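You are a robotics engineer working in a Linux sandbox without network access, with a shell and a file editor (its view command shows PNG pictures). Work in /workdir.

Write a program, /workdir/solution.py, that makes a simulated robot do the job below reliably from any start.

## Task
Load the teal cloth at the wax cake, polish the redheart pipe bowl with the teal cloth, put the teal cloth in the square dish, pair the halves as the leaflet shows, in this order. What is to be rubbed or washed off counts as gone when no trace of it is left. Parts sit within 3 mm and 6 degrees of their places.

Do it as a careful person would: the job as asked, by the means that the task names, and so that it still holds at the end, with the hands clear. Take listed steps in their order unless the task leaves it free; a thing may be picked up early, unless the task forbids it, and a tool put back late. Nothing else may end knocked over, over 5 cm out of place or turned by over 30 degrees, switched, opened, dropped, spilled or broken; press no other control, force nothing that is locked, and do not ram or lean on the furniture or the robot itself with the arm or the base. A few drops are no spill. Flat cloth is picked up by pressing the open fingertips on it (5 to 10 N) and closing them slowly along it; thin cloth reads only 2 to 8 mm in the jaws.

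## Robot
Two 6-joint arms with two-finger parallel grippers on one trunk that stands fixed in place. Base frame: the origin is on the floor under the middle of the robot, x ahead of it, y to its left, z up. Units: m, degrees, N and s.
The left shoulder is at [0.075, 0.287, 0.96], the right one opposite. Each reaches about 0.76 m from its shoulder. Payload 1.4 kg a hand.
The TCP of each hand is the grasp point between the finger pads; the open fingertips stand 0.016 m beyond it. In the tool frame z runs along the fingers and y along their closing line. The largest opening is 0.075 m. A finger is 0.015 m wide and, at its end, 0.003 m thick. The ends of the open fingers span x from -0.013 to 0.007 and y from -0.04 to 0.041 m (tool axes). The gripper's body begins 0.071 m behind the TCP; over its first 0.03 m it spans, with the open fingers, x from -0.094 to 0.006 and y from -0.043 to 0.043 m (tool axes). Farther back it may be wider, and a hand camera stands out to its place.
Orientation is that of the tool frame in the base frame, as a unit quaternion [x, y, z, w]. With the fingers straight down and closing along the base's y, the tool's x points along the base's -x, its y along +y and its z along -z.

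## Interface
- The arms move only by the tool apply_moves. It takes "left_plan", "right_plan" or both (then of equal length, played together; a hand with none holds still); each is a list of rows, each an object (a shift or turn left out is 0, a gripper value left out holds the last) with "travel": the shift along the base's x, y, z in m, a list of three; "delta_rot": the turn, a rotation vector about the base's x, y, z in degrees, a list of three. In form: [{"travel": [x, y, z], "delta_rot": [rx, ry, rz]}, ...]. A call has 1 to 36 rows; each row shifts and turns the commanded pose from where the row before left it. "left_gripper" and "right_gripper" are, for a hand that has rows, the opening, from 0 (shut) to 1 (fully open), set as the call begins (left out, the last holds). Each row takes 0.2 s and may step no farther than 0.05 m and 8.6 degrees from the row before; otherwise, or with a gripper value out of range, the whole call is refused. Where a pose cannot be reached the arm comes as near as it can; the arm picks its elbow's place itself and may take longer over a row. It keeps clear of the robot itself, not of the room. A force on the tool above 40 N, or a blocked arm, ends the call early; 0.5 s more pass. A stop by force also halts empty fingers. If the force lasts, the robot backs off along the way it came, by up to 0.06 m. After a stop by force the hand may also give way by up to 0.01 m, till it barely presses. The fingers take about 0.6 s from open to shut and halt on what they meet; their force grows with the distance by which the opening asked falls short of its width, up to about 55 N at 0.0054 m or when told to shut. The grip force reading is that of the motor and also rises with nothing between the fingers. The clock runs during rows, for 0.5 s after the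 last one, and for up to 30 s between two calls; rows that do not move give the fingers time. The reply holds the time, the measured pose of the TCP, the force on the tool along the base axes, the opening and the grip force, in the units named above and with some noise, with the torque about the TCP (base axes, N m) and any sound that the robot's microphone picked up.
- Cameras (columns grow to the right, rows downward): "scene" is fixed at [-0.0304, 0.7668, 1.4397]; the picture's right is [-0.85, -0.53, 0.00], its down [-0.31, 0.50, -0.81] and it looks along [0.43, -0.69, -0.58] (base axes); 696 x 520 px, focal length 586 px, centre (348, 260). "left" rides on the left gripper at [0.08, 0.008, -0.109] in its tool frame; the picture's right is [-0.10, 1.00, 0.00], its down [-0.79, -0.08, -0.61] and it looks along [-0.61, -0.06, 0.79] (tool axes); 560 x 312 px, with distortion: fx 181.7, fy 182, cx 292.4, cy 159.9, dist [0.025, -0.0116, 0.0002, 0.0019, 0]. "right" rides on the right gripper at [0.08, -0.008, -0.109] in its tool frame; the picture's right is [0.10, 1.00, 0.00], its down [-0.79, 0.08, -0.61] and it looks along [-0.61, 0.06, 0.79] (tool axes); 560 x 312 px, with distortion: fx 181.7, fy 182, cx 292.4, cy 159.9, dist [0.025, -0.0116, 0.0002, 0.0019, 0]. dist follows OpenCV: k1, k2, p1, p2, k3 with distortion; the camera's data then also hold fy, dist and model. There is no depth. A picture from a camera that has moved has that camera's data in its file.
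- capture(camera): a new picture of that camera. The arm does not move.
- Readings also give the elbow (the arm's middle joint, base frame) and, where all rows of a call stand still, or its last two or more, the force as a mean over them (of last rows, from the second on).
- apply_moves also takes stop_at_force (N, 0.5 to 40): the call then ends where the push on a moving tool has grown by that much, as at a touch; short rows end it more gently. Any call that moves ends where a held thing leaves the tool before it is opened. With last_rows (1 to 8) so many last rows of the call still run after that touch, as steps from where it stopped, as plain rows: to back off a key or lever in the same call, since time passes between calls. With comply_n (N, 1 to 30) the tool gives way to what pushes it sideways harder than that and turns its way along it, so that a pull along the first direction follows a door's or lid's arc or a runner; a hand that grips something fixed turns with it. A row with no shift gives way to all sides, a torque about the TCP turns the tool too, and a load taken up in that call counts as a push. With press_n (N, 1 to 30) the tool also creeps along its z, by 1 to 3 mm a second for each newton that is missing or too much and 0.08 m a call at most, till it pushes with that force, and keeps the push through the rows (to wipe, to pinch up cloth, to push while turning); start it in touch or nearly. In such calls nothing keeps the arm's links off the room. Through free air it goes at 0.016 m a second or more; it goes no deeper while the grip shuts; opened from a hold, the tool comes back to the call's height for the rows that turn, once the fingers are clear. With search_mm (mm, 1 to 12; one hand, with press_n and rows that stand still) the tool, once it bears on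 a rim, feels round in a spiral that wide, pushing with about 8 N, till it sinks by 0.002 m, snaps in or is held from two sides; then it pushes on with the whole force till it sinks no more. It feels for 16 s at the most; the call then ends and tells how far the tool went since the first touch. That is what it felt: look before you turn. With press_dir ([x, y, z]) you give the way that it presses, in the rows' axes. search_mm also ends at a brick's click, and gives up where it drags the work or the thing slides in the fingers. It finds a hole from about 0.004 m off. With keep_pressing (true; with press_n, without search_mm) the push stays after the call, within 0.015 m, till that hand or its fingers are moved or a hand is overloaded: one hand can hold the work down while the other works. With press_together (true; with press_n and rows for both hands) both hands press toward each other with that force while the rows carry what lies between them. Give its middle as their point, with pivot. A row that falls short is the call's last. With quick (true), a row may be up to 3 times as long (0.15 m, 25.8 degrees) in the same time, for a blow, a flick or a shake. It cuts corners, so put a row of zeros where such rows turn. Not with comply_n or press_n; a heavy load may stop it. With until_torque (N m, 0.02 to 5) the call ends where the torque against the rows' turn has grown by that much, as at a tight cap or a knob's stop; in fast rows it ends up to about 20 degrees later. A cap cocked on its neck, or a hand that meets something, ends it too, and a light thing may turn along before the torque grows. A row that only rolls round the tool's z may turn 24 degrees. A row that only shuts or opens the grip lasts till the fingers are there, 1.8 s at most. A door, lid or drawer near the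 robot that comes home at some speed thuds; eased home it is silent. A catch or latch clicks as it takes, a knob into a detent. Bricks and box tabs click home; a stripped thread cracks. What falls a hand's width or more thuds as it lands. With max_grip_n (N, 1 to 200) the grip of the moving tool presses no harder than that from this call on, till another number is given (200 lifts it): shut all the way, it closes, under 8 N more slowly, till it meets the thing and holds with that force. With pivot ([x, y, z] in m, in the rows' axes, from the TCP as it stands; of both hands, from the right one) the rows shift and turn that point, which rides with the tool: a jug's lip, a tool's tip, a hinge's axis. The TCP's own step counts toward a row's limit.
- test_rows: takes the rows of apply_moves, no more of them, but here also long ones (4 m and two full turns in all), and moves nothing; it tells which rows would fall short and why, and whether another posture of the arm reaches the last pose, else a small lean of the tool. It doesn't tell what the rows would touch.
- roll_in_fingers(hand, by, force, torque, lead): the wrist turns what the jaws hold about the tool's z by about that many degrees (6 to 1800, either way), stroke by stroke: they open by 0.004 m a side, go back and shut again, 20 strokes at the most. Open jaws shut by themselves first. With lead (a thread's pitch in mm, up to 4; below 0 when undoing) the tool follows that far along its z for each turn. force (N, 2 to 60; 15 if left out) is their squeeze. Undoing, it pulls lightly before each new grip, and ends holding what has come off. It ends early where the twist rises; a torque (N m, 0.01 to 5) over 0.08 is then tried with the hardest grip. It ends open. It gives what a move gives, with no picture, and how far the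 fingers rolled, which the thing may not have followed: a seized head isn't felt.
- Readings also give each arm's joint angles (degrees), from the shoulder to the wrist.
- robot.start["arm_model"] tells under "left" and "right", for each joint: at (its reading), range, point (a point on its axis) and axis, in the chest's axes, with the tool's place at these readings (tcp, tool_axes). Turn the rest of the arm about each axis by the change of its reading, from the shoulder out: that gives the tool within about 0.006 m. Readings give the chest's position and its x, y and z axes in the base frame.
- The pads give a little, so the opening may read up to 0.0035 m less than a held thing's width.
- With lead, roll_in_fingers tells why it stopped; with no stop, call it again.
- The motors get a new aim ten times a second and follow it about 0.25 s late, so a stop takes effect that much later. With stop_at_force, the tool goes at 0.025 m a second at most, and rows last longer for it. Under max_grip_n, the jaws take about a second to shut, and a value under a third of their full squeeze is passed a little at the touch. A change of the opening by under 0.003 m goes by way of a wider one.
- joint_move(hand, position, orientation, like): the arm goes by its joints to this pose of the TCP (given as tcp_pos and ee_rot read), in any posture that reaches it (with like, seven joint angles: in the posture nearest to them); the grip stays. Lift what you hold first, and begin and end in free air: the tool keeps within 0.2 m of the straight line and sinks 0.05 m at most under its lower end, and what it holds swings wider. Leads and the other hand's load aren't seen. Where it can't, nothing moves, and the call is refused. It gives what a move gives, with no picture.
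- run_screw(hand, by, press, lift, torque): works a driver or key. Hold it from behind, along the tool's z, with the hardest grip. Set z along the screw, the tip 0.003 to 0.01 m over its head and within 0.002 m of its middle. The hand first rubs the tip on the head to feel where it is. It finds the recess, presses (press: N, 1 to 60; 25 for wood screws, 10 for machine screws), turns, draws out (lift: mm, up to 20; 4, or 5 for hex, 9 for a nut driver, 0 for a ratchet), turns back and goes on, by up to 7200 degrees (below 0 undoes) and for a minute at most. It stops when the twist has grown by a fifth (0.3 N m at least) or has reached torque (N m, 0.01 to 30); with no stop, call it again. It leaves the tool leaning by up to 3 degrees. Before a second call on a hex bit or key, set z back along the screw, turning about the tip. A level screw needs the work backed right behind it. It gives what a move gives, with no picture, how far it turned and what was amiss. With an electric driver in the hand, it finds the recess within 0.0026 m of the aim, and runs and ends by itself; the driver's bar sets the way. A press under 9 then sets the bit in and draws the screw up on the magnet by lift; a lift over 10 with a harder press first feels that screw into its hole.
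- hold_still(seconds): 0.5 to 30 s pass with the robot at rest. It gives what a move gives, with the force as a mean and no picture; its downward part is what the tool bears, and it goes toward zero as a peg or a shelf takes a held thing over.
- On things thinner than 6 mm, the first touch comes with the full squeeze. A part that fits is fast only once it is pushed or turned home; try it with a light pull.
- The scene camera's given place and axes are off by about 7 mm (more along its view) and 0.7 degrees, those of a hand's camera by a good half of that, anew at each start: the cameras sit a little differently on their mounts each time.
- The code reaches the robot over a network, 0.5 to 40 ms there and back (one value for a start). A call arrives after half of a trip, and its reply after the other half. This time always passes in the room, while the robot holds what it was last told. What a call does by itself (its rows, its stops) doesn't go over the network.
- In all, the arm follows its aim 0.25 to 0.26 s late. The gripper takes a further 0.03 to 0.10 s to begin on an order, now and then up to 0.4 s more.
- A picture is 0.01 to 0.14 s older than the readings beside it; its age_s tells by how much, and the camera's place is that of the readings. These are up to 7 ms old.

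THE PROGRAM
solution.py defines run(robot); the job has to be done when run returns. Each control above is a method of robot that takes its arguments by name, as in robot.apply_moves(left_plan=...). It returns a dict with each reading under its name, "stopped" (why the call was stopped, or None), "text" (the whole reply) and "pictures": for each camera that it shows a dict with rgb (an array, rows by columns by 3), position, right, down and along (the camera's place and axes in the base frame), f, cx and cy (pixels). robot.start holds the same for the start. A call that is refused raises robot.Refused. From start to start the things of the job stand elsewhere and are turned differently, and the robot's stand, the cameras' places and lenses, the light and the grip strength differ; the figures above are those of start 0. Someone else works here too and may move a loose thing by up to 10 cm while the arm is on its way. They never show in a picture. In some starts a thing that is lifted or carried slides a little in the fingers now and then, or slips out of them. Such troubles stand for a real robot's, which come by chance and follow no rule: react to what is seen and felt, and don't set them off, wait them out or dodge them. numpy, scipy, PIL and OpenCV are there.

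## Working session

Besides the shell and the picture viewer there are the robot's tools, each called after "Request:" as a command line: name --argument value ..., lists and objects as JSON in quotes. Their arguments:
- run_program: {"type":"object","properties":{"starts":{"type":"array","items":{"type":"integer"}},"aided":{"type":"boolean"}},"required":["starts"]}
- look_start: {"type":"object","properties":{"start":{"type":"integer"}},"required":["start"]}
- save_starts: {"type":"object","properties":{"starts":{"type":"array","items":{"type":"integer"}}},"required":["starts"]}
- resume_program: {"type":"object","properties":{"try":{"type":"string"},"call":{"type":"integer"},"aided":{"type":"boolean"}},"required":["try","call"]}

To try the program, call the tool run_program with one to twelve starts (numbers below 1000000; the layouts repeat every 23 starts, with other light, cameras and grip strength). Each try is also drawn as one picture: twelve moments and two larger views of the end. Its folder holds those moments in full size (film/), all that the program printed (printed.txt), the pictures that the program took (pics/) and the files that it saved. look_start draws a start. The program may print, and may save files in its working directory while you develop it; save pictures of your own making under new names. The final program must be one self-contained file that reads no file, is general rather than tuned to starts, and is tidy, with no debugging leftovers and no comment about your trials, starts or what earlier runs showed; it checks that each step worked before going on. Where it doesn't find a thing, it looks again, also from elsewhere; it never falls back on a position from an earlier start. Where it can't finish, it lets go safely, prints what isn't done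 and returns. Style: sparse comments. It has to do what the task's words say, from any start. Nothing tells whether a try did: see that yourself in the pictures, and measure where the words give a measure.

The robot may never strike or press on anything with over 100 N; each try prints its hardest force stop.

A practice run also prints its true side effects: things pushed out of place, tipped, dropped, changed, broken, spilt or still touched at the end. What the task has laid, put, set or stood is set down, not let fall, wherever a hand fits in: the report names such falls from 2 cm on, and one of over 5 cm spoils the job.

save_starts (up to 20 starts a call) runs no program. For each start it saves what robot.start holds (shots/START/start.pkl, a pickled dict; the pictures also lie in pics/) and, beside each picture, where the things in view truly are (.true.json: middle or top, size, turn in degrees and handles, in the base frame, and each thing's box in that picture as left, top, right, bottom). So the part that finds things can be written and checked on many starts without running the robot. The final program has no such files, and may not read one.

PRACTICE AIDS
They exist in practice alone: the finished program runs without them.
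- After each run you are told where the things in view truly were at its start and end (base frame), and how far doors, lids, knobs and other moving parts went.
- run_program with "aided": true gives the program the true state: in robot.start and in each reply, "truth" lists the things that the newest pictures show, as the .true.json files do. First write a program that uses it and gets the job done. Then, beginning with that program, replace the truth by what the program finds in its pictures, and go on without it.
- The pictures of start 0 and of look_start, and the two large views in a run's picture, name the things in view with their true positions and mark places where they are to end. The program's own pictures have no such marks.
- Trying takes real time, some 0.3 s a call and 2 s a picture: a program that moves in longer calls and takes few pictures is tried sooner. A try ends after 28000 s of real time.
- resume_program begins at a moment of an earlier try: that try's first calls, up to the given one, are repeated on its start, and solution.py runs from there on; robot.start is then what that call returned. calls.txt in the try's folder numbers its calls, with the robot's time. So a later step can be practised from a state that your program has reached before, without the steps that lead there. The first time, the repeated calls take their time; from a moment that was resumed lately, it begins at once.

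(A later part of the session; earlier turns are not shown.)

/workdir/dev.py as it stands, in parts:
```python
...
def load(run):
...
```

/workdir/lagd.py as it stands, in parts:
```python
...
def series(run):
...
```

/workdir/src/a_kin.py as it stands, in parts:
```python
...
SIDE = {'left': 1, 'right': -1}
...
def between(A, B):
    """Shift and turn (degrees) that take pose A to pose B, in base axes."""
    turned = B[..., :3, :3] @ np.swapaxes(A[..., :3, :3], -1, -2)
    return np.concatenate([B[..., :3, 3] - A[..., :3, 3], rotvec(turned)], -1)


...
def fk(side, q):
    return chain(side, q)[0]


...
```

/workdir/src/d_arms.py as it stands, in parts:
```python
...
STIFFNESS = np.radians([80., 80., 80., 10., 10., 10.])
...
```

```bash
cd /workdir && cat src/g_hands.py
```

```text
from f_plan import *

GRIP = 40
WIGGLE = np.outer([0.6, 0.9, -1.2, -1.6, 1.6, 2., -1., 0.], np.eye(6)[4])
SURVEY = ((0.42, -25, 0.93, 32), (0.53, -28, 0.88, 35), (0.52, -8, 0.88, 35), (0.40, 15, 0.89, 15),
          (0.26, -5, 0.90, 5), (0.27, -55, 0.90, 5), (0.40, -50, 0.90, 20))


def polar(side, radius, outward, z, tilt):
    """A pose by its distance from the shoulder and its angle away from the robot's middle."""
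    R = rz(side * outward)
    return pose(aim(side * outward, tilt), (0.06, 0.3 * side, z) + radius * R[:, 0])


def parked(side):
    return pose(aim(0, 10), (0.27, 0.38 * side, 0.93))


def hover(T):
    return shift(*(0.055 * UP - 0.03 * T[:3, 2] * (1, 1, 0))) @ T


class Hands(World):
    """Looking, picking up and setting down."""

    def park(self, arm):
        if norm(arm.T[:3, 3] - parked(arm.side)[:3, 3]) > 0.05:
            arm.travel(parked(arm.side))

    def move(self, arm, T, height=CRUISE, **options):
        """Sends one hand somewhere, with the other out of its way."""
        if not self.other(arm).steadying:
            self.park(self.other(arm))
        arm.travel(T, height, **options)

    def begin(self):
        """Finds the rack, which anchors everything else, and looks over the table with both hands."""
        racks = [self.overview(self.robot.start['pictures']['scene'])]
        for arm in self.arms:
            arm.jump(ik(arm.side, parked(arm.side)))
        for outward in (45, 15, -30):
            if max(rack.merit for rack in racks) < 0.7:
                for arm in self.arms:
                    arm.travel(polar(arm.side, 0.22, outward, 0.95, 10))
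                racks.append(self.overview(self.robot.capture(camera='scene')['pictures']['scene']))
        for arm in self.arms:
            if max(rack.merit for rack in racks) < 0.5:
                self.move(arm, polar(arm.side, *SURVEY[0]))
                racks.append(self.overview(self.robot.capture(camera=arm.name)['pictures'][arm.name]))
        rack = max(racks, key=lambda rack: rack.merit)
        trace('rack', rack.T[:3, 3] * 1e3, [round(r.merit, 2) for r in racks])  # dev
        if rack.merit < 0.45:
            raise Trouble('the rack was not found')
        self.rack = rack.moved(cov=spread(0.01, 0.01))
        for arm in self.arms:
            mounted = False
            for place in SURVEY:
                self.move(arm, polar(arm.side, *place))
                mounted = mounted or self.find_mount(arm)
                view = self.look(arm)
                trace(arm.name, 'survey', mounted, view.rack, view.score)  # dev

    def viewpoint(self, arm, point, veer=0):
        """A pose from which the hand's camera sees a point of the table just below the fingers."""
        azimuth = np.degrees(np.arctan2(point[1] - 0.3 * arm.side, point[0] - 0.06)) + veer
        tilts = np.arange(5., 48, 3)
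        R = aim(azimuth, tilts)
        eye = np.r_[point[:2], TABLE + (0.22 if arm.held else 0.18)] - np.outer(0.17 * np.tan(np.radians(tilts + 20)), rz(azimuth)[:, 0])
        poses = pose(R, eye - R @ arm.mount[:3, 3])
        fine = (joint_room(arm.joints(poses)) > 8) & (poses[:, 0, 3] > 0.25)
        return poses[fine.argmax()] if fine.any() else None

    def look_at(self, point, focus, veer=0):
        for arm in sorted(self.arms, key=lambda a: (a.held is not None, -a.side * point[1])):
            T = self.viewpoint(arm, point, veer)
            if T is not None and not arm.steadying:
                self.move(arm, T, opening=None if arm.held else OPEN)
                return self.look(arm, focus)

    def sight(self, arm, name):
        return name in self.look(arm, [name]).fresh

    def lose(self, name):
        if name in self.things:
            self.things[name].trust = min(self.things[name].trust, 0.2)
        raise Trouble(f'the {name} is not where it was')

    def knows(self, name):
        return name in self.things and self.things[name].trust > 0.5

    def find(self, name):
        """A thing whose place is unsure is looked for round where it last was, then all over the table."""
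        near = zip([0, 0, *ring(0.09, 4)], (0, 35, 0, 0, 0, 0)) if name in self.last_seen else ()
        points = [(self.last_seen[name] + d, veer) for d, veer in near]
        points += [(np.array([x, y, TABLE]), 0) for y in (-0.2, -0.4, 0., 0.2, 0.4) for x in (0.33, 0.5, 0.7)]
        for point, veer in points:
            if self.knows(name):
                break
            trace('seeking', name, point * 1e3)  # dev
            self.look_at(point, [name], veer)
        if not self.knows(name):
            raise Trouble(f'the {name} was not found')
        return self.things[name]

    def check_unmoved(self, name, planned):
        moved = between(planned, self.things[name].T)
        if norm(moved[:3]) > 0.012 or norm(moved[3:]) > 12:
            raise Trouble(f'the {name} has moved')

    def hover_over(self, arm, name, T):
        """Brings the hand over its pose T on a part, and makes sure that the part is still there."""
        planned = self.things[name].T
        self.move(arm, hover(planned @ T), opening=OPEN)
        if not self.sight(arm, name):
            self.lose(name)
        self.check_unmoved(name, planned)
        return planned

    def reach_for(self, arm, name, grasp):
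        """Brings the open fingers round a part in steps, with a look after each."""
        planned, roomy = self.hover_over(arm, name, grasp.T), grasp.gap >= PICK_GAP
        self.mishaps.append((arm, self.things[name].T @ grasp.T))
        for height in (0.028, 0.) if roomy else (0.028, 0.014, 0.):
            arm.go(shift(z=height) @ self.things[name].T @ grasp.T, 0.012, opening=grasp.gap)
            for _ in range(3):
                seen = self.sight(arm, name)
                if not seen and height > 0.02 and self.things[name].trust < 0.4:
                    self.lose(name)
                self.check_unmoved(name, planned)
                goal = shift(z=height) @ self.things[name].T @ grasp.T
                trace('reach', height, seen, self.things[name].merit, arm.miss(goal, TIP))  # dev
                across = 2.2 if roomy else 0.9
                if arm.settle(goal, TIP, (across, across, 4 if height else 1.8), 2.5, 5) == 0 or roomy:
                    break
        if norm(arm.miss(goal, TIP)[:3]) > 0.005:
            raise Trouble(f'the fingers did not get round the {name}')

    def take_hold(self, arm, name, grasp):
        self.reach_for(arm, name, grasp)
        arm.grip(0, GRIP)
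        trace('shut', arm.gap * 1e3)  # dev
        if abs(arm.gap - grasp.width) > 0.003:
            raise Trouble(f'the grip on the {name} is not square')
        self.mishaps.pop()

    def pick(self, arm, name, grasp):
        self.take_hold(arm, name, grasp)
        self.sight(arm, name)
        part = self.things.pop(name)
        T = inv(arm.T) @ part.T
        trace('in hand', between(inv(grasp.T), T))  # dev
        axis = T[:3, np.abs(T[1, :3]).argmax()]
        T[:3, :3] = turn(np.degrees(np.cross(axis, (0, np.sign(axis[1]), 0)))) @ T[:3, :3]
        T[1, 3] -= apply(T, (0, 0, part.shape.middle[2]))[1]
        arm.held = Body(part.shape, T, material=part.material)
        arm.held.name, arm.held.grasped, arm.held.width, arm.held.merit = name, T, arm.gap, part.merit

    def watch(self, arm, focus=()):
        """A look with something in the hand."""
        if not self.still_holds(arm):
            raise Trouble(f'the {arm.held.name} slipped out of the fingers')
        return self.look(arm, focus)

    def carry(self, arm, place):
        self.move(arm, place @ inv(arm.held.T))
        self.watch(arm, [arm.held.name])

    def bring(self, arm, place, step=0.01, **options):
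        arm.follow(arm.line(arm.within_reach(place @ inv(arm.held.T), arm.held.T[:3, 3]), step), rest=1, **options)
        self.watch(arm)

    def off(self, arm, place):
        """How the held part lies in the frame of its place."""
        return between(np.eye(4), inv(place) @ arm.T @ arm.held.T)

    def height_over(self, arm, place):
        return apply(inv(place) @ arm.T @ arm.held.T, arm.held.shape.points)[:, 2].min()

    def release(self, arm, T, gap):
        """Lets go of a part that rests at T, and lifts the hand off it."""
        held, arm.held = arm.held, None
        self.things[held.name] = part = held.moved(T, 4 * FLAT)
        self.last_seen[held.name] = part.middle
        part.trust = 0.8
        arm.relax(rest=4, opening=gap)
        arm.go(shift(z=0.03) @ arm.T, 0.012)
        return self.look(arm, [held.name])

    def put_down(self, arm, place, gap):
        self.carry(arm, shift(z=0.035) @ place)
        self.bring(arm, shift(z=0.006) @ place)
        for _ in range(2):
            height = self.height_over(arm, place)
            trace('down', self.off(arm, place), height * 1e3)  # dev
            if height < 0.0012:
                break
            arm.go(shift(z=-height - 0.002) @ arm.T, 0.004, touching=True)
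            self.watch(arm)
        T = arm.T @ arm.held.T
        self.release(arm, on_table(T[0, 3], T[1, 3], yaw_of(T)), gap)

    def line_up(self, arm, place, mm):
        """Holds the part at a place in the air, above all true across the rack."""
        for _ in range(4):
            trace('over', self.off(arm, place), arm.held.merit)  # dev
            if arm.settle(place @ inv(arm.held.T), arm.held.T[:3, 3], mm, (2, 2, 0.9), 2) == 0:
                return
            self.watch(arm)

    def lowered(self, arm, depth, place):
        """Joint angles that lower the part by the shoulder alone, while the wrist keeps it in line with a place."""
        T = place.copy()
        T[2, 3] = (arm.T @ arm.held.T)[2, 3] - depth
        return arm.correction(T @ inv(arm.held.T), arm.held.T[:3, 3], np.sqrt(np.diag(spread((30, 0.3, 0.3), (3, 30, 0.7)))), [1, 4, 5])

    def holding(self, arm, place):
        return arm.joints(arm.within_reach(place @ inv(arm.held.T), arm.held.T[:3, 3]))

    def seat_bowl(self, arm, home):
        """The bowl's low end dips into the pocket, slides along it to the rail, and then the high end drops in."""
        def at(x, z, dip):
            return home @ pose(ry(dip), (x, 0, z))

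        self.carry(arm, at(-0.013, 0.035, DIP))
        self.bring(arm, at(-0.009, 0.014, DIP), 0.007)
        self.line_up(arm, at(-0.009, 0.012, DIP), (3, 0.7, 2.5))
        down = [self.lowered(arm, self.off(arm, home)[2] - z, at(0, 0, DIP)) for z in (0., -0.004)]
        arm.follow(np.vstack([np.linspace(arm.q, down[0], 6)[1:], np.linspace(*down, 8) + WIGGLE]), touching=True, rest=1)
        self.watch(arm)
        trace('dipped', self.off(arm, home), arm.force)  # dev
        if self.off(arm, home)[2] > 0.0068:
            return False
        ahead = [self.holding(arm, at(*step)) for step in ((0.005, 0., DIP - 2), (0.003, -0.003, 0), (0., -0.006, 0))]
        path = [np.linspace(arm.q, ahead[0], 7)[1:], np.linspace(*ahead[:2], 3)[1:], np.linspace(*ahead[1:], 8) + WIGGLE / 2]
        arm.follow(np.vstack(path), touching=True, rest=1)
        self.watch(arm)
        trace('sunk', self.off(arm, home), arm.force)  # dev
        return apply(inv(home) @ arm.T @ arm.held.T, (-LENGTH / 2, 0, 0))[2] < 0.0035

    def seat_stem(self, arm, home):
        """The stem comes down on the bowl's slope and slides on it to the rail."""
        self.carry(arm, home @ shift(-0.016, 0, 0.021))
        self.bring(arm, home @ shift(-0.009, 0, 0.006), 0.007)
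        self.line_up(arm, home @ shift(-0.007, 0, 0.0045), (2.8, 0.7, 2.2))
        down = self.lowered(arm, self.height_over(arm, home) + 0.003, arm.T @ arm.held.T)
        arm.follow(np.linspace(arm.q, down, 5)[1:], touching=True, rest=1)
        self.watch(arm)
        trace('down', self.off(arm, home), self.height_over(arm, home) * 1e3, arm.force)  # dev
        arm.follow(np.linspace(arm.q, self.holding(arm, home @ shift(0.005, 0, -0.001)), 7)[1:], touching=True, rest=1)
        self.watch(arm)
        off = self.off(arm, home)
        trace('pushed', off, self.height_over(arm, home) * 1e3, arm.force)  # dev
        return abs(off[1]) < 0.0016 and abs(off[5]) < 3 and self.height_over(arm, home) < 0.004

    def seat(self, arm, name):
        home = self.home(name)
        if not any((self.seat_bowl if 'bowl' in name else self.seat_stem)(arm, home) for _ in range(3)):
            raise Trouble(f'the {name} does not go into its place')
        if not self.examine(self.release(arm, home, RACK_GAP), name):
            self.inspect(name)

    def inspect(self, name):
        """Looks at a part's place in the rack from several sides until it shows the part there."""
        point = apply(self.home(name), describe(name)[0].middle)
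        for veer in (0, 25, -25):
            view = self.look_at(point, [name], veer)
            if view and self.examine(view, name):
                return
        raise Trouble(f'the {name} is not in its place')

    def lies_at(self, name, place, within):
        """Whether a part lies at the place that belongs to another, or to itself."""
        return name in self.things and norm((self.things[name].middle - self.home(place)[:3, 3])[:2]) < within

    def drag(self, name):
        """Draws a part over the table with the shut fingertips on top of it."""
        arm, poke, way = Planner(self, [name]).drag(self.things[name], GRASPS[name.split()[1]][0])
        trace('DRAG', name, arm.name, way * 1e3, apply(poke, TIP) * 1e3, arm.joints(self.things[name].T @ poke), true(name))  # dev
        planned = self.hover_over(arm, name, poke)
        for height in (0.02, 0.007):
            arm.go(shift(z=height) @ self.things[name].T @ poke, 0.01, opening=0, max_grip_n=GRIP)
            self.sight(arm, name)
            self.check_unmoved(name, planned)
            T = self.things[name].T @ poke
            arm.settle(shift(z=height) @ T, TIP, (2, 2, 3), 4)
        T, pull = arm.within_reach(shift(z=-0.003) @ T), 1.5 * way / norm(way)
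        path = [arm.lean(arm.joints(arm.within_reach(shift(z=z) @ T)), -push * UP, TIP) for z, push in ((0.005, 0), (0.002, 0), (0, 1), (0, 2), (0, 3))]
        path += [arm.lean(arm.joints(shift(*s * way) @ T), pull - 3 * UP, TIP) for s in np.linspace(0, 1, int(norm(way) / 0.005))]
        arm.follow(path, touching=True, rest=1)
        trace('dragged', arm.miss(shift(*way) @ T, TIP), arm.force)  # dev
        self.things[name].T, self.things[name].trust = shift(*way) @ self.things[name].T, 0.3
        self.last_seen[name] = self.things[name].middle
        arm.go(hover(arm.T), 0.012)
        arm.grip(OPEN)
        self.sight(arm, name)

    def move_part(self, name, route, finish):
        """Follows a route leg by leg, planning anew each time the part lies on the table."""
        for _ in range(7):
            leg = route(self.find(name).T)
            trace('LEG', name, leg.arm.name, leg.last, leg.cost, 'tilt', np.degrees(np.arccos(-leg.grasp.T[2, 2])), 'gap', leg.grasp.gap * 1e3, leg.place[:2, 3] * 1e3, yaw_of(leg.place))  # dev
            if leg.cost > 45 and off_rack(self.rack, self.things[name]) > 0:
                self.drag(name)
                continue
            if not np.isfinite(leg.cost):
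                raise Trouble(f'no hand can get at the {name}')
            self.pick(leg.arm, name, leg.grasp)
            if leg.last:
                return finish(leg)
            self.put_down(leg.arm, leg.place, leg.grasp.gap)
        raise Trouble(f'the {name} did not get to its place')

    def route_home(self, name, start):
        return Planner(self, [name, name.replace('stem', 'bowl')]).route_home(name.split()[1], start, self.home(name))

    def pair(self, name):
        self.move_part(name, lambda T: self.route_home(name, T), lambda leg: self.seat(leg.arm, name))
        trace('DONE', name, true(name))  # dev

    def recover(self):
        """Back to empty hands above the table; the cloth alone stays in its hand."""
        for arm in (self.right, self.left):
            held, arm.steadying = arm.held, False
            if held and not self.still_holds(arm):
                self.last_seen[held.name], arm.held = arm.T[:3, 3], None
            if not arm.held and arm.lowest(arm.T) < 0.05 and arm.gap > 0.01:
                arm.relax(rest=3, opening=max(arm.gap + 0.008, RACK_GAP))
            arm.rise(CRUISE, 0.012)
        for arm in self.arms:
            if arm.held and arm.held.shape.solids:
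                self.set_aside(arm)

    def still_holds(self, arm):
        return abs(arm.gap - arm.held.width) < 0.01 if arm.held.shape.solids else arm.gap > 0.0012

    def set_aside(self, arm):
        planner = Planner(self)
        places, extra = planner.staging()
        cost = planner.cost(arm, places @ inv(arm.held.T), PICK_GAP) + extra + 10 * norm(places[:, :3, 3] - arm.T[:3, 3])
        self.put_down(arm, places[cost.argmin()], arm.gap + 0.016)
```

```bash
cd /workdir && cat src/h_job.py; cat tr.sh; cat src/hooks.py
```

```text
from g_hands import *

BOWL = 'redheart bowl'
PINCH_GAP, PRESS = 0.045, 4
HANGING = Shape([], outline(rectangle((-0.04, 0.04), (-0.015, 0.015), 0.035), UP))
HOLD = grasp('bowl', 0, 45, back=0.011)
RUB = pose(ry(20) @ aim(90, 5), (0.004, 0, 0.003)) @ shift(*-TIP)


class Job(Hands):
    """The steps of the task. The right hand works the cloth while the left one steadies the bowl."""

    def __init__(self, robot):
        super().__init__(robot)
        self.waxed, self.hazy, self.trouble = False, None, None

    def easiest(self, arm, point, azimuths, gap, skip, turn_cost=0.):
        """The most upright comfortable pose with the fingertips at a point."""
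        azimuth, tilt = np.meshgrid(azimuths, np.arange(4, 42, 3))
        poses = tips_at(aim(azimuth, tilt), point)
        cost = Planner(self, skip).cost(arm, poses, gap) + 0.1 * tilt + turn_cost
        if not np.isfinite(cost.min()):
            raise Trouble(f'the {arm.name} hand cannot get at the {skip[0]}')
        return poses.reshape(-1, 4, 4)[cost.argmin()]

    def beside(self, arm, T):
        """Above a pose and to the side nearer the arm, so that the hanging cloth hides nothing there."""
        poses = shift(z=0.07) @ T @ pose(p=[(0, -0.06, 0), (0, 0.06, 0)])
        return poses[norm(poses[:, :2, 3] - (0.3, 0.3 * arm.side)).argmin()]

    def take_cloth(self):
        arm = self.right
        cloth, skew = self.find('cloth'), np.tile([0, -12, 12, -25, 25], 2)
        T = self.easiest(arm, cloth.middle, yaw_of(cloth.T) + np.repeat([0, 180], 5) + skew, PINCH_GAP, ['cloth'], 0.12 * np.abs(skew))
        self.move(arm, shift(z=0.035) @ hover(T), opening=OPEN)
        self.look(arm, ['cloth'])
        if self.things['cloth'].trust < 0.5 or norm(self.things['cloth'].middle - cloth.middle) > 0.015:
            raise Trouble('the cloth has moved')
        T = shift(*self.things['cloth'].middle - cloth.middle) @ T
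        arm.go(shift(z=0.025) @ T, 0.015, opening=PINCH_GAP)
        view = self.look(arm)
        if view.sample(view.maps['teal'], view.project(apply(T, TIP) + ring(0.012, 8))).mean() < 0.5:
            self.lose('cloth')
        arm.go(shift(z=0.007) @ T, 0.008)
        arm.settle(shift(z=0.005) @ T, TIP, (3, 3, 3), 4)
        arm.go(shift(z=-0.014) @ T, 0.005, touching=True)
        arm.send(rest=10, opening=0, max_grip_n=7)
        arm.send(rest=3, opening=0, max_grip_n=200)
        trace('pinch', arm.gap * 1e3, 'tilt', np.degrees(np.arccos(-T[2, 2])), arm.force, arm.miss(T, TIP))  # dev
        self.things.pop('cloth')
        arm.held = Body(HANGING, shift(*TIP))
        arm.held.name = 'cloth'
        arm.go(shift(z=0.07) @ T, 0.01)
        self.watch(arm)

    def scrub(self, arm, face, T, reach, edge, rounds):
        """Presses the cloth on a face and moves it to and fro along the face's x; gives the distance that it slid.

        The arm is soft, so it also leans into each stroke, by as much as the last strokes fell short.
        """
        along, across, normal = face[:3, :3].T
        arm.go(shift(*0.012 * normal) @ T, 0.01)
        arm.settle(shift(*0.012 * normal) @ T, TIP, 3, 4, 2)
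        drive, aside, way, at, distance = {1: 1.2, -1: 1.5}, 0., -1, 0., 0.
        path = [arm.lean(arm.joints(shift(*z * normal) @ T), -push * normal, TIP) for z, push in ((0.007, 0), (0.003, 0), (0, 1), (0, 2.5), (0, PRESS))]
        for lap in range(rounds):
            for _ in range(1 if lap < 4 else 3):
                for s, share in ((-0.6, 0.7), (0., 1), (0.6, 1), (1, 1), (1, 1)):
                    q = arm.joints(shift(*way * s * reach * along) @ T)
                    path.append(arm.lean(q, way * share * drive[way] * along + aside * across - PRESS * normal, TIP))
                way = -way
            arm.follow(path, touching=True)
            x, y, z = -arm.miss(T, TIP)[:3] @ face[:3, :3]
            trace('scrub', np.array([x, y, z]) * 1e3, drive[-way], aside, arm.force, arm.gap * 1e3)  # dev
            if z < -0.007 or abs(x) > edge or not self.still_holds(arm):
                break
            drive[-way] = np.clip(drive[-way] + 130 * (reach + way * x), 0, 2 * PRESS)
            aside = np.clip(aside - 70 * y, -2, 2)
            distance, at, path = distance + abs(x - at) * (1 if lap < 4 else 3), x, []
        arm.go(shift(*0.04 * normal) @ T, 0.012)
        return distance

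    def load_cloth(self):
        arm = self.right
        if not arm.held:
            self.take_cloth()
        wax = self.find('wax')
        top = apply(wax.T, (0, 0, 0.032))
        T = self.easiest(arm, top, yaw_of(wax.T) + np.arange(0, 360, 15), 0.004, ['wax'])
        self.move(arm, self.beside(arm, T), 0.045)
        if 'wax' not in self.watch(arm, ['wax']).fresh:
            self.lose('wax')
        if norm(self.things['wax'].middle - wax.middle) > 0.015:
            raise Trouble('the wax has moved')
        T = shift(*self.things['wax'].middle - wax.middle) @ T
        arm.go(shift(z=0.04) @ T, 0.015)
        if self.scrub(arm, wax.T @ pose(rz(90)), T, 0.02, 0.036, 6) < 0.1:
            self.lose('wax')
        self.watch(arm)
        self.waxed = True

    def bench_costs(self, planner, places):
        cost = planner.cost(self.left, places @ HOLD.T, HOLD.gap) + planner.cost(self.right, places @ SEAT @ RUB, 0.004)
        return cost + 20 * ramp(norm(places[..., :3, 3] - self.things['wax'].middle), 0.19, 0.1)

    def bench_bowl(self):
        """Sees to it that the bowl lies where one hand can hold it and the other rub it."""
        def benches():
            planner = Planner(self, [BOWL])
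            places, extra = planner.staging()
            cost = extra + self.bench_costs(planner, places)
            best = np.argsort(cost)[:25]
            return planner, places[best], cost[best]

        def route(start):
            planner, places, cost = benches()
            return planner.route('bowl', start, places, lambda grasps: planner.costs(grasps, places) + 2 * (cost - cost[0])[:, None])

        self.find('wax')
        for _ in range(3):
            start = self.find(BOWL).T
            planner, _, cost = benches()
            trace('bench', self.bench_costs(planner, start[None]), cost[0])  # dev
            if self.bench_costs(planner, start[None])[0] < cost[0] + 5:
                return
            if self.right.held and route(start).cost > 45:
                self.lay_cloth_aside()
            self.move_part(BOWL, route, lambda leg: self.put_down(leg.arm, leg.place, leg.grasp.gap))

    def redness(self):
        """The haze greys the bowl; this is its red over its green, as the hand that holds it sees it."""
        view = self.look(self.left, [BOWL])
        inside = cv2.erode(view.cover(self.things[BOWL].pieces()[:1]).astype(np.uint8), np.ones((7, 7))) > 0
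        if (inside & ~view.hidden).sum() < 30:
            raise Trouble('the bowl cannot be seen')
        trace('red', np.percentile(view.tint[inside & ~view.hidden, 0], [5, 25, 50, 75, 95]) * 100)  # dev
        return np.median(view.tint[inside & ~view.hidden, 0])

    def rub_bowl(self):
        """Rubs until a whole further round makes the bowl no redder, and gives its redness then."""
        left, right = self.arms
        self.take_hold(left, BOWL, HOLD)
        left.steadying = True
        reds, rubbed = [self.redness()], 0.
        self.hazy = self.hazy or reds[0]
        face = self.things[BOWL].T @ SEAT
        right.travel(shift(*0.05 * face[:3, 2] + 0.03 * face[:3, 0]) @ face @ RUB, 0.045)
        right.go(shift(*0.035 * face[:3, 2]) @ face @ RUB, 0.015)
        for _ in range(14):
            self.watch(right)
            face = self.things[BOWL].T @ SEAT
            rubbed += self.scrub(right, face, face @ RUB, 0.009, 0.018, 7)
            trace('rubbed', rubbed * 1e3)  # dev
            if rubbed > 0.15:
                reds, rubbed = reds + [self.redness()], 0.
                if len(reds) > 2 and reds[-1] < reds[-2] + 0.025:
                    break
        else:
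            raise Trouble('the cloth does not stay on the bowl')
        self.watch(right)
        self.park(right)
        left.steadying = False
        left.relax(rest=4, opening=PICK_GAP)
        left.go(hover(left.T), 0.012)
        self.sight(left, BOWL)
        return reds[-1]

    def polish(self):
        """Where the bowl stops short of a deep red, fresh wax shows whether more haze comes off."""
        red = 0.
        for _ in range(4):
            self.bench_bowl()
            if not self.waxed or not self.right.held:
                self.load_cloth()
            before, red = red, self.rub_bowl()
            if red > self.hazy + 0.42 or self.hazy + 0.15 < red < before + 0.04:
                return
            self.waxed = False
        raise Trouble('the haze does not come off the bowl')

    def lay_cloth(self, T):
        arm = self.right
        arm.go(shift(z=0.04) @ T, 0.015)
        arm.settle(shift(z=0.04) @ T, TIP, (2, 2, 8), 5)
        arm.go(T, 0.007, touching=True)
        arm.held, self.last_seen['cloth'] = None, apply(T, TIP)
        arm.relax(rest=4, opening=0.03)
        arm.go(shift(z=0.1) @ T, 0.015)

    def lay_cloth_aside(self):
        places, extra = Planner(self).spots()
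        place = places[(extra + 8 * norm(places - (0.4, -0.15, TABLE))).argmin()]
        T = self.easiest(self.right, place + 0.008 * UP, np.arange(0, 360, 15), 0.03, ['cloth'])
        self.move(self.right, shift(z=0.09) @ T, 0.045)
        self.lay_cloth(T)

    def put_cloth(self):
        arm = self.right
        if not arm.held and self.cloth_in_dish():
            return
        if not arm.held:
            self.take_cloth()
        dish = self.find('dish')
        T = self.easiest(arm, apply(dish.T, (0, 0, 0.016)), yaw_of(dish.T) + np.array([90, -90, 0, 180]), 0.03, ['dish'], np.array([0, 0, 4, 4]))
        self.move(arm, shift(z=0.09) @ T, 0.045)
        self.watch(arm, ['dish'])
        if self.things['dish'].trust < 0.5 or norm(self.things['dish'].middle - dish.middle) > 0.015:
            raise Trouble('the dish has moved')
        self.lay_cloth(shift(*self.things['dish'].middle - dish.middle) @ T)
        self.look(arm, ['dish', 'cloth'])
        if not self.cloth_in_dish():
            raise Trouble('the cloth is not in the dish')

    def cloth_in_dish(self):
        cloth, dish = self.find('cloth'), self.find('dish')
        P = np.abs(apply(inv(dish.T), cloth.patch)[:, :2])
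        trace('cloth in dish', apply(inv(dish.T), cloth.middle) * 1e3, (P < (0.068, 0.058)).all(1).mean(), true('dish'))  # dev
        return (P < (0.068, 0.058)).all(1).mean() > 0.88

    def next_part(self, left_over, faults):
        """Bowls go before stems and easy parts before hard ones, which leaves more room for those."""
        best, least = None, np.inf
        for name in left_over:
            bowl = name.replace('stem', 'bowl')
            blocked = any(self.lies_at(other, name, 0.04) for other in left_over if other != name)
            cost = 40 * faults[name] + 35 * ('stem' in name) + 200 * blocked
            if cost < least and faults[name] < 7 and (name == bowl or bowl not in left_over):
                cost += np.clip(self.route_home(name, self.things[name].T).cost - 22, 0, 30) if self.knows(name) else 30
                best, least = (name, cost) if cost < least else (best, least)
        return best

    def pair_all(self):
        """Seats every part, then looks over the whole rack and does again whatever has not stayed in its place."""
        faults = dict.fromkeys(PARTS, 0)
        left_over = sorted(PARTS, key=lambda name: name != BOWL)
        for _ in range(3):
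            while left_over:
                name = self.next_part(left_over, faults)
                if name is None:
                    raise Trouble(f'these are not in their places: {", ".join(left_over)}')
                if self.attempt(self.pair, name):
                    left_over.remove(name)
                    continue
                faults[name] += 1
                bowl = name.replace('stem', 'bowl')
                if faults[name] > 1 and bowl != name and not self.lies_at(name, name, 0.04) and not self.attempt(self.inspect, bowl):
                    left_over.append(bowl)
            stems = [name for name in PARTS if 'stem' in name]
            for y in (-0.07, 0.07):
                view = self.look_at(apply(self.rack.T, (0, y, 0.04)), ())
                stems = [name for name in stems if not (view and vantage(view, self.things[name]) > 0.9 and self.examine(view, name))]
            left_over = [name for name in stems if not self.attempt(self.inspect, name)]
            if not left_over:
                return
        raise Trouble(f'these do not stay in their places: {", ".join(left_over)}')

    def attempt(self, step, *arguments):
        """Tells whether a step worked; after any trouble the hands are cleared first."""
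        try:
            step(*arguments)
            return True
        except Trouble as trouble:
            trace('TROUBLE', trouble)  # dev
            self.trouble = trouble
        for _ in range(3):
            try:
                self.recover()
                return False
            except Trouble as trouble:
                trace('TROUBLE in recovery', trouble)  # dev
                continue
        return False

    def finish(self):
        """Lays down whatever is still held and takes the hands away."""
        self.attempt(self.recover)
        if self.right.held and not self.right.held.shape.solids:
            self.attempt(self.lay_cloth_aside)
        for arm in self.arms:
            self.attempt(self.park, arm)


def run(robot):
    job = Job(robot)
    steps = [(job.begin, 2, 'looking over the table'), (job.polish, 8, 'waxing the cloth and polishing the redheart bowl'),
             (job.put_cloth, 6, 'putting the cloth in the dish'), (job.pair_all, 1, 'pairing the halves')]
    try:
        while steps and any(job.attempt(steps[0][0]) for _ in range(steps[0][1])):
            steps.pop(0)
    except Exception as error:
        trace('ERROR', __import__('traceback').format_exc())  # dev
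        job.trouble = error
    job.finish()
    print(f'Not done: {"; ".join(step[2] for step in steps)} ({job.trouble})' if steps else 'Done.')
#!/bin/bash
# tr.sh RUN: short digest of a trace
grep "TROUBLE\|ERROR\|DRAG\|dragged\|SLID\|seeking\| red \|cloth in\|DONE\|bench" runs/$1/trace.txt | sed 's/TRUE.*//; s/the //g' | cut -c1-${2:-130}
"""dev-only tracing; the build strips every line that ends in '# dev'"""
import numpy as np, pickle, os
S={'rec':None,'f':None,'n':0}
def fmt(a):
    if isinstance(a,np.ndarray):
        a=a.astype(float)
        if a.shape==(6,): a=a*[1e3,1e3,1e3,1,1,1]
        return '['+' '.join(f'{x:.1f}' for x in a.ravel())+']'
    return f'{a:.2f}' if isinstance(a,(float,np.floating)) else str(a)
def trace(*a):
    r=S['rec']
    if r is None: return
    if S['f'] is None: S['f']=open('trace.txt','w')
    S['f'].write(f"{len(r.log)-1} p{S['n']} t{r.t:.0f} "+' '.join(fmt(x) for x in a)+'\n'); S['f'].flush()
def snap(w,v,arm):
    r=S['rec']
    if r is None: return
    S['n']+=1
    r.snaps.append(dict(call=len(r.log)-1,T=v.T,arm=arm.name,score=v.score,fresh=set(v.fresh),hidden=np.packbits(v.hidden),rack=w.rack.T,tool=arm.T,mount=arm.mount,
        things={n:(b.T,b.support,b.merit,b.trust) for n,b in w.things.items()},held=arm.held and hasattr(arm.held,'grasped') and (arm.held.name,arm.T@arm.held.T,arm.held.merit)))
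def true(name):
    r=S['rec']; t=r and r.truth.get({'wax':'wax cake','dish':'square dish'}.get(name,name.replace(' ',' pipe ')))
    if not t: return ''
    c=np.array(r.first['teal cloth']['centre'])+(.130,.108,0)
    return f"TRUE {np.round((np.array(t['centre'])-c)*1e3-(0,0,-2),1).tolist()} {t.get('yaw')} {t.get('tilt','')}"
def which(robot):
    """dev: the layout number, from the true place of the wax"""
    import truth
    w=[t for t in robot.start['truth'] if t['name']=='wax cake' or 'bowl' in t['name'] and 'centre' in t]
    return min(range(23),key=lambda s:sum(np.abs(np.array(truth.load(s)[0].get(t['name'],t)['centre'])-t['centre']).sum() for t in w))
```

```bash
cd /workdir && sed -n 1,60p runs/018_start19/trace.txt | cut -c1-200; echo; sed -n 38,56p runs/018_start19/calls.txt | cut -c1-220; cat dev.py
```

```text
2 p0 t3 rack [595.6 116.9 740.0] [np.float64(0.91)]
5 p1 t6 left survey True True 0.90
7 p2 t11 left survey True True 0.90
9 p3 t14 left survey True True 0.89
11 p4 t18 left survey True True 0.85
13 p5 t22 left survey True True 0.91
15 p6 t26 left survey True True 0.80
17 p7 t29 left survey True True 0.85
21 p8 t38 right survey True True 0.67
23 p9 t46 right survey True True 0.84
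25 p10 t50 right survey True True 0.69
27 p11 t55 right survey True False 0.87
29 p12 t58 right survey True True 0.75
31 p13 t64 right survey True False 0.87
33 p14 t67 right survey True True 0.82
33 p14 t67 bench [inf] 0.00
33 p14 t67 LEG redheart bowl right True 10.00 tilt 4.00 gap 52.00 [380.0 -220.0] -105.00
37 p16 t76 reach 0.03 True 0.92 [-8.4 -1.0 -0.8 -0.9 1.9 -0.2]
40 p17 t80 reach 0.00 True 0.92 [-1.9 0.0 1.5 -0.2 0.2 -0.5]
41 p17 t84 shut 25.50
42 p18 t84 in hand [1.7 -0.0 -1.8 0.1 0.3 -0.1]
43 p18 t88 TROUBLE the right arm was stopped: stopped in row 8 (right hand): the force on the tool passed its limit at 40 N (the readings are from after the stop); the commanded pose is now the measur
44 p18 t89 TROUBLE in recovery the right arm was stopped: stopped in row 5 (right hand): the force on the tool passed its limit at 40 N (the readings are from after the stop); the commanded pose is no
45 p18 t91 TROUBLE in recovery the right arm was stopped: stopped in row 6 (right hand): the force on the tool passed its limit at 40 N (the readings are from after the stop); the commanded pose is no
46 p18 t92 TROUBLE in recovery the right arm was stopped: stopped in row 6 (right hand): the force on the tool passed its limit at 40 N (the readings are from after the stop); the commanded pose is no
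46 p18 t92 seeking redheart bowl [566.8 -259.0 754.7]
47 p18 t94 TROUBLE the right arm was stopped: stopped in row 5 (right hand): the force on the tool passed its limit at 40 N (the readings are from after the stop); the commanded pose is now the measur
48 p18 t95 TROUBLE in recovery the right arm was stopped: stopped in row 4 (right hand): the force on the tool passed its limit at 40 N (the readings are from after the stop); the commanded pose is no
49 p18 t97 TROUBLE in recovery the right arm was stopped: stopped in row 5 (right hand): the force on the tool passed its limit at 40 N (the readings are from after the stop); the commanded pose is no
50 p18 t98 TROUBLE in recovery the right arm was stopped: stopped in row 5 (right hand): the force on the tool passed its limit at 40 N (the readings are from after the stop); the commanded pose is no
50 p18 t98 seeking redheart bowl [566.8 -259.0 754.7]
51 p18 t100 TROUBLE the right arm was stopped: stopped in row 5 (right hand): the force on the tool passed its limit at 40 N (the readings are from after the stop); the commanded pose is now the measu
56 p20 t110 down [-1.6 -7.7 18.3 -0.9 1.9 -0.3] 17.38
58 p21 t113 down [-0.9 -9.4 7.5 -1.0 1.6 -0.1] 6.65
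63 p23 t120 bench [inf] 0.00
63 p23 t120 LEG redheart bowl right True 10.00 tilt 4.00 gap 52.00 [380.0 -220.0] -60.00
68 p25 t134 reach 0.03 True 0.88 [-3.3 -2.8 -9.6 -2.3 -0.7 -0.6]
75 p26 t141 reach 0.00 True 0.88 [-3.6 -1.6 -9.6 -1.3 -0.4 -0.2]
77 p26 t144 shut 25.50
78 p27 t144 in hand [1.3 -0.8 -1.0 1.3 1.2 1.0]
83 p29 t156 down [2.4 -1.3 11.3 -0.2 -2.6 -0.1] 10.22
85 p30 t158 down [2.2 -1.5 5.7 0.0 -2.9 -0.2] 4.54
90 p32 t163 bench [0.0] 0.00
103 p34 t185 pinch 3.40 tilt 4.00 [3.0 2.9 9.9] [-3.0 3.4 2.6 -0.9 0.3 1.0]
110 p36 t201 scrub [-20.5 -6.5 0.3] 1.50 0.00 [-4.6 -7.9 4.3] 3.40
111 p36 t203 scrub [26.4 -1.6 2.3] 1.20 0.46 [5.5 8.0 1.3] 3.40
112 p36 t204 scrub [-20.1 -2.5 0.2] 1.43 0.56 [-3.6 -7.8 4.3] 3.40
113 p36 t206 scrub [21.4 1.6 2.4] 0.37 0.74 [5.9 7.4 0.8] 3.40
114 p36 t210 scrub [-20.5 -1.2 0.3] 1.42 0.63 [-5.1 -7.9 4.8] 3.40
115 p36 t214 scrub [21.7 0.7 2.4] 0.19 0.71 [5.0 7.5 1.6] 3.40
123 p39 t232 reach 0.03 True 0.94 [-1.7 1.7 2.3 -0.1 0.7 0.7]
125 p40 t234 reach 0.00 True 0.96 [1.2 -2.6 4.1 -0.3 -0.5 0.2]
131 p40 t242 shut 25.50
132 p41 t242 red [42.6 48.1 51.9 56.1 62.2]
138 p42 t254 scrub [-6.9 5.3 3.8] 1.50 0.00 [8.9 -6.4 -0.2] 3.40
139 p42 t256 scrub [9.8 -3.4 2.2] 1.20 -0.37 [-7.2 2.9 6.1] 3.40
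140 p42 t258 scrub [-7.7 -1.7 3.6] 1.77 -0.13 [8.9 -7.7 0.3] 3.40
141 p42 t260 scrub [9.8 -4.5 2.2] 1.09 -0.01 [-7.2 3.0 6.0] 3.40
142 p42 t264 scrub [-7.9 -0.6 3.6] 1.95 0.31 [8.9 -7.5 -1.4] 3.40
143 p42 t267 scrub [8.4 -3.4 2.2] 0.99 0.35 [-7.8 2.6 6.0] 3.40

38 78.3 s apply_moves
39 80.2 s apply_moves
40 80.3 s capture
41 83.9 s apply_moves
42 84.0 s capture
43 87.7 s apply_moves
44 89.0 s apply_moves
45 90.8 s apply_moves
46 92.4 s apply_moves
47 93.8 s apply_moves
48 95.1 s apply_moves
49 96.6 s apply_moves
50 98.0 s apply_moves
51 99.5 s apply_moves
52 101.2 s apply_moves
53 106.0 s apply_moves
54 106.0 s capture
55 109.8 s apply_moves
56 109.8 s capture
import pickle, time, os, glob, json, sys
import numpy as np
class Rec:
    """dev-only proxy that logs calls and replies"""
    def __init__(s, robot):
        s.r=robot; s.start=robot.start; s.Refused=robot.Refused; s.log=[('start',{},s.strip(robot.start))]; s.truth={}; s.snaps=[]; s.t=0
        s.note(robot.start); s.first=dict(s.truth)
        import hooks; hooks.S['rec']=s
    def note(s,r):
        for t in r.get('truth',[]):
            if 'centre' in t: s.truth[t['name']]=t
    def strip(s,r):
        r=dict(r); r['pictures']={c:{k:v for k,v in p.items() if k!='rgb'} for c,p in r.get('pictures',{}).items()}
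        return r
    def __getattr__(s,name):
        def f(**kw):
            try: r=getattr(s.r,name)(**kw)
            except s.Refused as e:
                s.log.append((name,kw,{'refused':str(e)})); raise
            s.log.append((name,kw,s.strip(r))); s.note(r); s.t=r.get('t',s.t)
            if len(s.log)%40==0: s.save()
            return r
        return f
    def save(s):
        import gzip
        pickle.dump(s.log,open('log.pkl','wb')); pickle.dump(s.snaps,gzip.open('snaps.pkl.gz','wb',1))
def load(run):
    import cv2
    d=sorted(glob.glob(f'/workdir/runs/{run}') or glob.glob(f'/workdir/runs/{run}*'))[0]
    log=pickle.load(open(d+'/log.pkl','rb'))
    files=sorted(glob.glob(d+'/pics/*.png'),key=lambda f:int(os.path.basename(f).split('_')[0]))
    first=[f for f in files if os.path.basename(f).startswith('000')]; rest=[f for f in files if f not in first]
    k=0
    for i,(n,kw,r) in enumerate(log):
        for c,p in r.get('pictures',{}).items():
            if i==0: p['file']=[f for f in first if c in os.path.basename(f)][0] if first else None
            else:
                p['file']=rest[k]; k+=1; assert c in p['file'],(i,c,p['file'])
    return log
def pic(p):
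    import cv2
    return dict(p,rgb=cv2.imread(p['file'])[...,::-1].copy())
```

```bash
cd /workdir && python3 -c "
import dev,numpy as np
log=dev.load('018_start19')
for i in range(37,58):
    n,kw,r=log[i]
    if n=='capture': continue
    print(i,n,len(kw.get('right_plan',[])),{k:v for k,v in kw.items() if 'plan' not in k},r['t'],r['right_tcp_pos'],r['right_contact_force'],r['right_wrist_torque'],r['right_finger_gap'],r['right_joint angles'])
    if 43<=i<=44: print('   ',r['text'][:700]); print([ (np.round(np.array(p.get('travel',[0,0,0]))*1e3,1).tolist(),np.round(p.get('delta_rot',[0,0,0]),1).tolist()) for p in kw['right_plan']])
"; ls runs/018_start19/film; python3 top.py 19 >/dev/null 2>&1; ls v
```

```text
38 apply_moves 2 {} 78.3 [0.5828, -0.2668, 0.8002] [0.4, -1.7, 1.3] [0.1, -0.09, 0.14] 0.0521 [2.9, 67.4, 0.0, 40.2, 60.3, 91.3, 13.3]
39 apply_moves 7 {'right_gripper': 0.6933333333333334} 80.2 [0.5811, -0.2671, 0.7682] [4.0, 0.3, 3.2] [0.08, 0.15, 0.09] 0.0521 [2.9, 69.2, 0.0, 43.9, 55.2, 91.3, 13.2]
41 apply_moves 6 {'max_grip_n': 40, 'right_gripper': 0.0} 83.9 [0.5813, -0.2666, 0.7678] [6.5, -0.2, 4.4] [0.08, 0.27, 0.1] 0.0255 [3.0, 69.3, 0.0, 43.9, 55.2, 91.4, 13.6]
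43 apply_moves 8 {} 87.7 [0.5861, -0.266, 0.8066] [11.5, -0.4, -0.3] [0.02, 0.11, 0.05] 0.0255 [3.0, 69.9, 0.0, 33.8, 64.6, 91.3, 13.5]
    t: 87.7
left_tcp_pos: [0.2544, 0.3712, 0.9285]
left_ee_rot: [-0.018, 0.997, -0.012, 0.074]
left_contact_force: [0.3, -0.2, 0.3]
left_wrist_torque: [0.03, 0.03, -0.03]
left_finger_gap: 0.0749
left_finger_force: 0.1
left_joint angles: [-19.6, -11.2, 0.0, 125.5, 58.1, 86.1, -17.3]
left_elbow: [0.0309, 0.29, 1.219]
right_tcp_pos: [0.5861, -0.266, 0.8066]
right_ee_rot: [0.092, 0.99, 0.003, 0.103]
right_contact_force: [11.5, -0.4, -0.3]
right_wrist_torque: [0.02, 0.11, 0.05]
right_finger_gap: 0.0255
right_finger_force: 37.0
right_joint angles: [3.0, 69.9, 0.0, 33.8, 64.6, 91.3, 13.5]
right_elbow: [0.3281, -0.286, 1.0509]
right joints allow a turn about the tool's z of: [100.0, -130.0]
chest positi
[([12.1, 0.7, 38.5], [0.2, -3.3, 0.0]), ([-0.5, -0.0, 21.2], [0.0, -0.2, -0.0]), ([-1.4, -0.1, 17.8], [-0.0, 0.0, 0.0]), ([-1.4, -0.1, 17.8], [-0.0, 0.0, -0.0]), ([-9.2, -0.6, -25.0], [-0.2, 4.1, -0.0]), ([-0.0, -0.0, 5.0], [-0.0, 0.0, 0.0]), ([-0.0, -0.0, 2.1], [-0.0, 0.0, -0.0]), ([0.0, 0.0, 0.0], [0, 0, 0])]
44 apply_moves 7 {} 89.0 [0.5807, -0.267, 0.8173] [4.0, 0.6, -1.0] [0.01, 0.04, 0.01] 0.0255 [2.9, 67.4, 0.0, 36.3, 64.8, 91.3, 13.5]
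    t: 89.0
left_tcp_pos: [0.2544, 0.3714, 0.9285]
left_ee_rot: [-0.018, 0.997, -0.012, 0.074]
left_contact_force: [0.7, -0.2, 0.1]
left_wrist_torque: [0.0, 0.03, -0.03]
left_finger_gap: 0.0749
left_finger_force: 0.2
left_joint angles: [-19.7, -11.2, 0.0, 125.5, 58.1, 86.1, -17.3]
left_elbow: [0.0309, 0.29, 1.219]
right_tcp_pos: [0.5807, -0.267, 0.8173]
right_ee_rot: [0.093, 0.991, 0.003, 0.1]
right_contact_force: [4.0, 0.6, -1.0]
right_wrist_torque: [0.01, 0.04, 0.01]
right_finger_gap: 0.0255
right_finger_force: 35.7
right_joint angles: [2.9, 67.4, 0.0, 36.3, 64.8, 91.3, 13.5]
right_elbow: [0.3231, -0.2869, 1.0611]
right joints allow a turn about the tool's z of: [100.0, -130.0]
chest position:
[([5.5, 0.3, 24.3], [0.1, -2.3, -0.0]), ([-0.4, -0.0, 14.5], [0.0, -0.4, 0.0]), ([-0.7, -3.4, 11.0], [-1.1, -0.2, -0.3]), ([-8.8, -0.4, -29.7], [-0.2, 4.0, -0.0]), ([-0.0, -0.0, 3.1], [0.0, -0.0, 0.0]), ([-0.0, -0.0, 1.3], [0.0, -0.0, -0.0]), ([0.0, 0.0, 0.0], [0, 0, 0])]
45 apply_moves 6 {} 90.8 [0.5789, -0.2673, 0.8128] [6.7, 0.7, -0.3] [-0.03, 0.1, 0.01] 0.0255 [2.9, 68.5, 0.0, 35.3, 65.7, 91.3, 13.5]
46 apply_moves 7 {} 92.4 [0.5755, -0.2674, 0.8065] [10.9, 1.1, -0.3] [0.01, 0.08, -0.01] 0.0255 [2.9, 68.3, 0.0, 37.0, 64.8, 91.3, 13.6]
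47 apply_moves 6 {} 93.8 [0.5765, -0.2673, 0.8154] [9.4, 0.7, -1.9] [0.01, 0.07, 0.01] 0.0255 [2.9, 68.4, 0.0, 34.7, 66.8, 91.3, 13.6]
48 apply_moves 6 {} 95.1 [0.5813, -0.2672, 0.8182] [5.9, -0.1, -2.0] [0.0, 0.03, 0.02] 0.0255 [2.9, 68.1, 0.0, 34.7, 65.9, 91.3, 13.5]
49 apply_moves 6 {} 96.6 [0.5839, -0.2671, 0.8234] [7.3, 0.3, -1.4] [-0.01, 0.03, -0.03] 0.0255 [2.9, 67.6, 0.0, 34.5, 65.7, 91.3, 13.5]
50 apply_moves 6 {} 98.0 [0.5833, -0.2667, 0.8206] [-1.0, 0.3, -3.4] [-0.01, -0.06, 0.0] 0.0255 [2.9, 67.5, 0.0, 35.4, 65.0, 91.3, 13.5]
51 apply_moves 6 {} 99.5 [0.585, -0.267, 0.8298] [8.5, 0.1, -0.3] [0.01, 0.07, 0.0] 0.0255 [2.9, 66.9, 0.0, 34.5, 65.8, 91.3, 13.5]
52 apply_moves 6 {} 101.2 [0.5827, -0.2669, 0.8351] [-27.0, -1.4, -6.0] [0.01, -0.21, 0.0] 0.0255 [2.9, 65.8, 0.0, 35.6, 66.0, 91.3, 13.6]
53 apply_moves 21 {} 106.0 [0.5012, -0.2688, 0.8192] [0.1, 0.0, 3.7] [0.07, 0.15, 0.08] 0.0255 [1.0, 36.9, 0.0, 92.7, 42.0, 97.1, 91.3]
55 apply_moves 9 {} 109.8 [0.4952, -0.2686, 0.7888] [-0.2, 0.9, 3.8] [-0.09, 0.1, -0.11] 0.0255 [1.0, 39.2, 0.0, 96.6, 36.0, 96.7, 91.0]
57 apply_moves 7 {} 112.9 [0.4964, -0.2681, 0.7784] [-2.1, 0.7, 2.8] [-0.13, 0.12, -0.1] 0.0255 [0.9, 40.7, 0.0, 96.7, 34.5, 96.5, 90.7]
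00_0s.png
01_46s.png
02_101s.png
03_146s.png
04_210s.png
05_295s.png
06_460s.png
07_635s.png
08_792s.png
09_930s.png
10_1152s.png
11_1282s.png
1.txt
2.txt
a.jpg
a.png
b.jpg
cams0.pkl
m0.jpg
m1.jpg
m2.jpg
m3.jpg
```

```bash
cd /workdir && cat lagd.py | head -40; python3 -c "
import pickle
s=pickle.load(open('shots/19/start.pkl','rb'))
print([(j['at'],j['range']) for j in s['arm_model']['right']['joints']] if 'joints' in s['arm_model']['right'] else s['arm_model']['right'])
"; grep -l "was stopped" runs/*/trace.txt; grep -h "was stopped" runs/01[2-7]*/trace.txt | cut -c1-120
```

```text
from exp import *
from d_arms import Arm, Calibration
def series(run):
    log=dev.load(run); rd=lambda r,h: pose(Rotation.from_quat(r[h+'_ee_rot']).as_matrix(),r[h+'_tcp_pos'])
    c={h:rd(log[0][2],h) for h in SIDE}; out=[]
    A={}
    for h in SIDE:
        a=Arm.__new__(Arm); a.name,a.side,a.q=h,SIDE[h],None; a.read(log[0][2]); A[h]=a
    for i,(n,kw,r) in enumerate(log[1:],1):
        if 'refused' in r or n=='capture': 
            continue
        for h in SIDE:
            q0=A[h].q.copy(); c0=ik(SIDE[h],c[h]); A[h].q=None; A[h].read(r); path=[]
            if n=='joint_move' and kw['hand']==h: c[h]=pose(Rotation.from_quat(kw['orientation']).as_matrix(),kw['position']); path=[ik(SIDE[h],c[h])]
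            if n=='apply_moves' and h+'_plan' in kw:
                for x in kw[h+'_plan']:
                    c[h]=pose(turn(x.get('delta_rot',[0,0,0]))@c[h][:3,:3],c[h][:3,3]+x.get('travel',[0,0,0])); path.append(ik(SIDE[h],c[h]))
            if r['stopped']: c[h]=rd(r,h)
            if path: out.append(dict(i=i,h=h,q0=q0,c0=c0,q=A[h].q.copy(),c=ik(SIDE[h],c[h]),path=np.array(path),t=r['t'],F=r[h+'_contact_force'],gap=r[h+'_finger_gap'],later=A[h].q.copy()))
    return out
if __name__=='__main__':
    for o in series(sys.argv[1]):
        if int(sys.argv[2])<=o['i']<=int(sys.argv[3]):
            f=lambda v:' '.join(f'{x:6.2f}' for x in v)
            print(o['i'],o['h'][0],len(o['path']),'dc',f(o['c']-o['c0']),'| dq',f(o['q']-o['q0']),'| lag',f(o['c']-o['q']))
{'at': [-35.04, 5.61, 0.0, 101.86, 73.87, 89.83, -34.13], 'range': [[-148.0, 173.0], [-88.0, 118.0], [0.0, 0.0], [2.0, 175.0], [-88.0, 88.0], [2.0, 178.0], [-118.0, 118.0]], 'point': [[0.06, -0.3, -0.0409], [0.0764, -0.3115, 0.0], [0.0764, -0.3115, 0.0], [0.0975, -0.3263, 0.2627], [0.3036, -0.4708, 0.2464], [0.3345, -0.4925, 0.1715], [0.3015, -0.4693, 0.1371]], 'axis': [[0.0, 0.0, 1.0], [0.5742, 0.8187, 0.0], [0.0, 0.0, 0.0], [0.5742, 0.8187, 0.0], [0.5742, 0.8187, 0.0], [-0.8185, 0.574, 0.0234], [-0.0175, 0.0159, -0.9997]], 'slides': [False, False, False, False, False, False, False], 'tcp': [0.2553, -0.4665, 0.007], 'tool_axes': [[-0.9997, 0.0157, 0.0177], [0.016, 0.9998, 0.0156], [-0.0175, 0.0159, -0.9997]]}
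runs/015_start0/trace.txt
runs/017_start4/trace.txt
runs/018_start19/trace.txt
378 p126 t535 TROUBLE the left arm was stopped: stopped in row 2 (left hand): the force on the tool passed its limit at 
247 p96 t436 TROUBLE the right arm was stopped: stopped in row 3 (right hand): the force on the tool passed its limit at
```

```bash
cd /workdir && cat > fm.py <<'E'
from lagd import *
from d_arms import STIFFNESS
import glob,os
rows=[]
for run in sorted(glob.glob('runs/01[78]_*')):
    for o in series(os.path.basename(run)):
        o['run']=run; rows.append(o)
pickle.dump(rows,open('/tmp/series.pkl','wb'))
E
python3 fm.py; cat > fm2.py <<'E'
import pickle,sys; sys.path[:0]=['src']
from a_kin import *
rows=pickle.load(open('/tmp/series.pkl','rb'))
K=np.array([80,80,80,10,10,10.])
def jac(s,q): 
    J=between(fk(s,q),fk(s,q+0.01*np.eye(6))).T*100
    J[3:]=np.radians(J[3:]); return J*180/np.pi
print(len(rows))
R=[o for o in rows if np.isfinite(o['c']).all() and np.abs(o['c']-o['q']).max()>0.05]
for lam in (0,0.01,0.02,0.03,0.05,0.08):
  for lo,hi in ((0,45),(45,70),(70,170)):
    X,Y=[],[]
    for o in R:
        if not lo<o['q'][2]<hi: continue
        J=jac(SIDE[o['h']],o['q']); tau=K*np.radians(o['c']-o['q'])
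        M=np.linalg.solve(J@J.T+lam**2*np.eye(6),J)
        X.append(-(M*tau)[:3]); Y.append(o['F'])
    X=np.vstack(X);Y=np.concatenate(Y); c=np.linalg.lstsq(X,Y,rcond=None)[0]
    print(lam,lo,len(Y)//3,np.round(c,2),'rms',np.round(np.std(Y),2),np.round(np.std(Y-X@c),2))
for o in rows:
    if np.nanmin(np.r_[o['path'][:,2],99])<38: print(o['run'][5:],o['i'],o['h'][0],'q0',o['q0'][1:3].round(1),'cmin',np.nanmin(o['path'][:,2]).round(1),'q',o['q'][1:3].round(1),'lag',(o['c']-o['q'])[1:3].round(1),o['F'])
E
python3 fm2.py | head -90
```

```text
Traceback (most recent call last):
  File "/workdir/fm.py", line 8, in <module>
    pickle.dump(rows,open('/tmp/series.pkl','wb'))
    ^^^^^^
NameError: name 'pickle' is not defined. Did you forget to import 'pickle'?
Traceback (most recent call last):
  File "/workdir/fm2.py", line 3, in <module>
    rows=pickle.load(open('/tmp/series.pkl','rb'))
                     ~~~~^^^^^^^^^^^^^^^^^^^^^^^^
FileNotFoundError: [Errno 2] No such file or directory: '/tmp/series.pkl'
```

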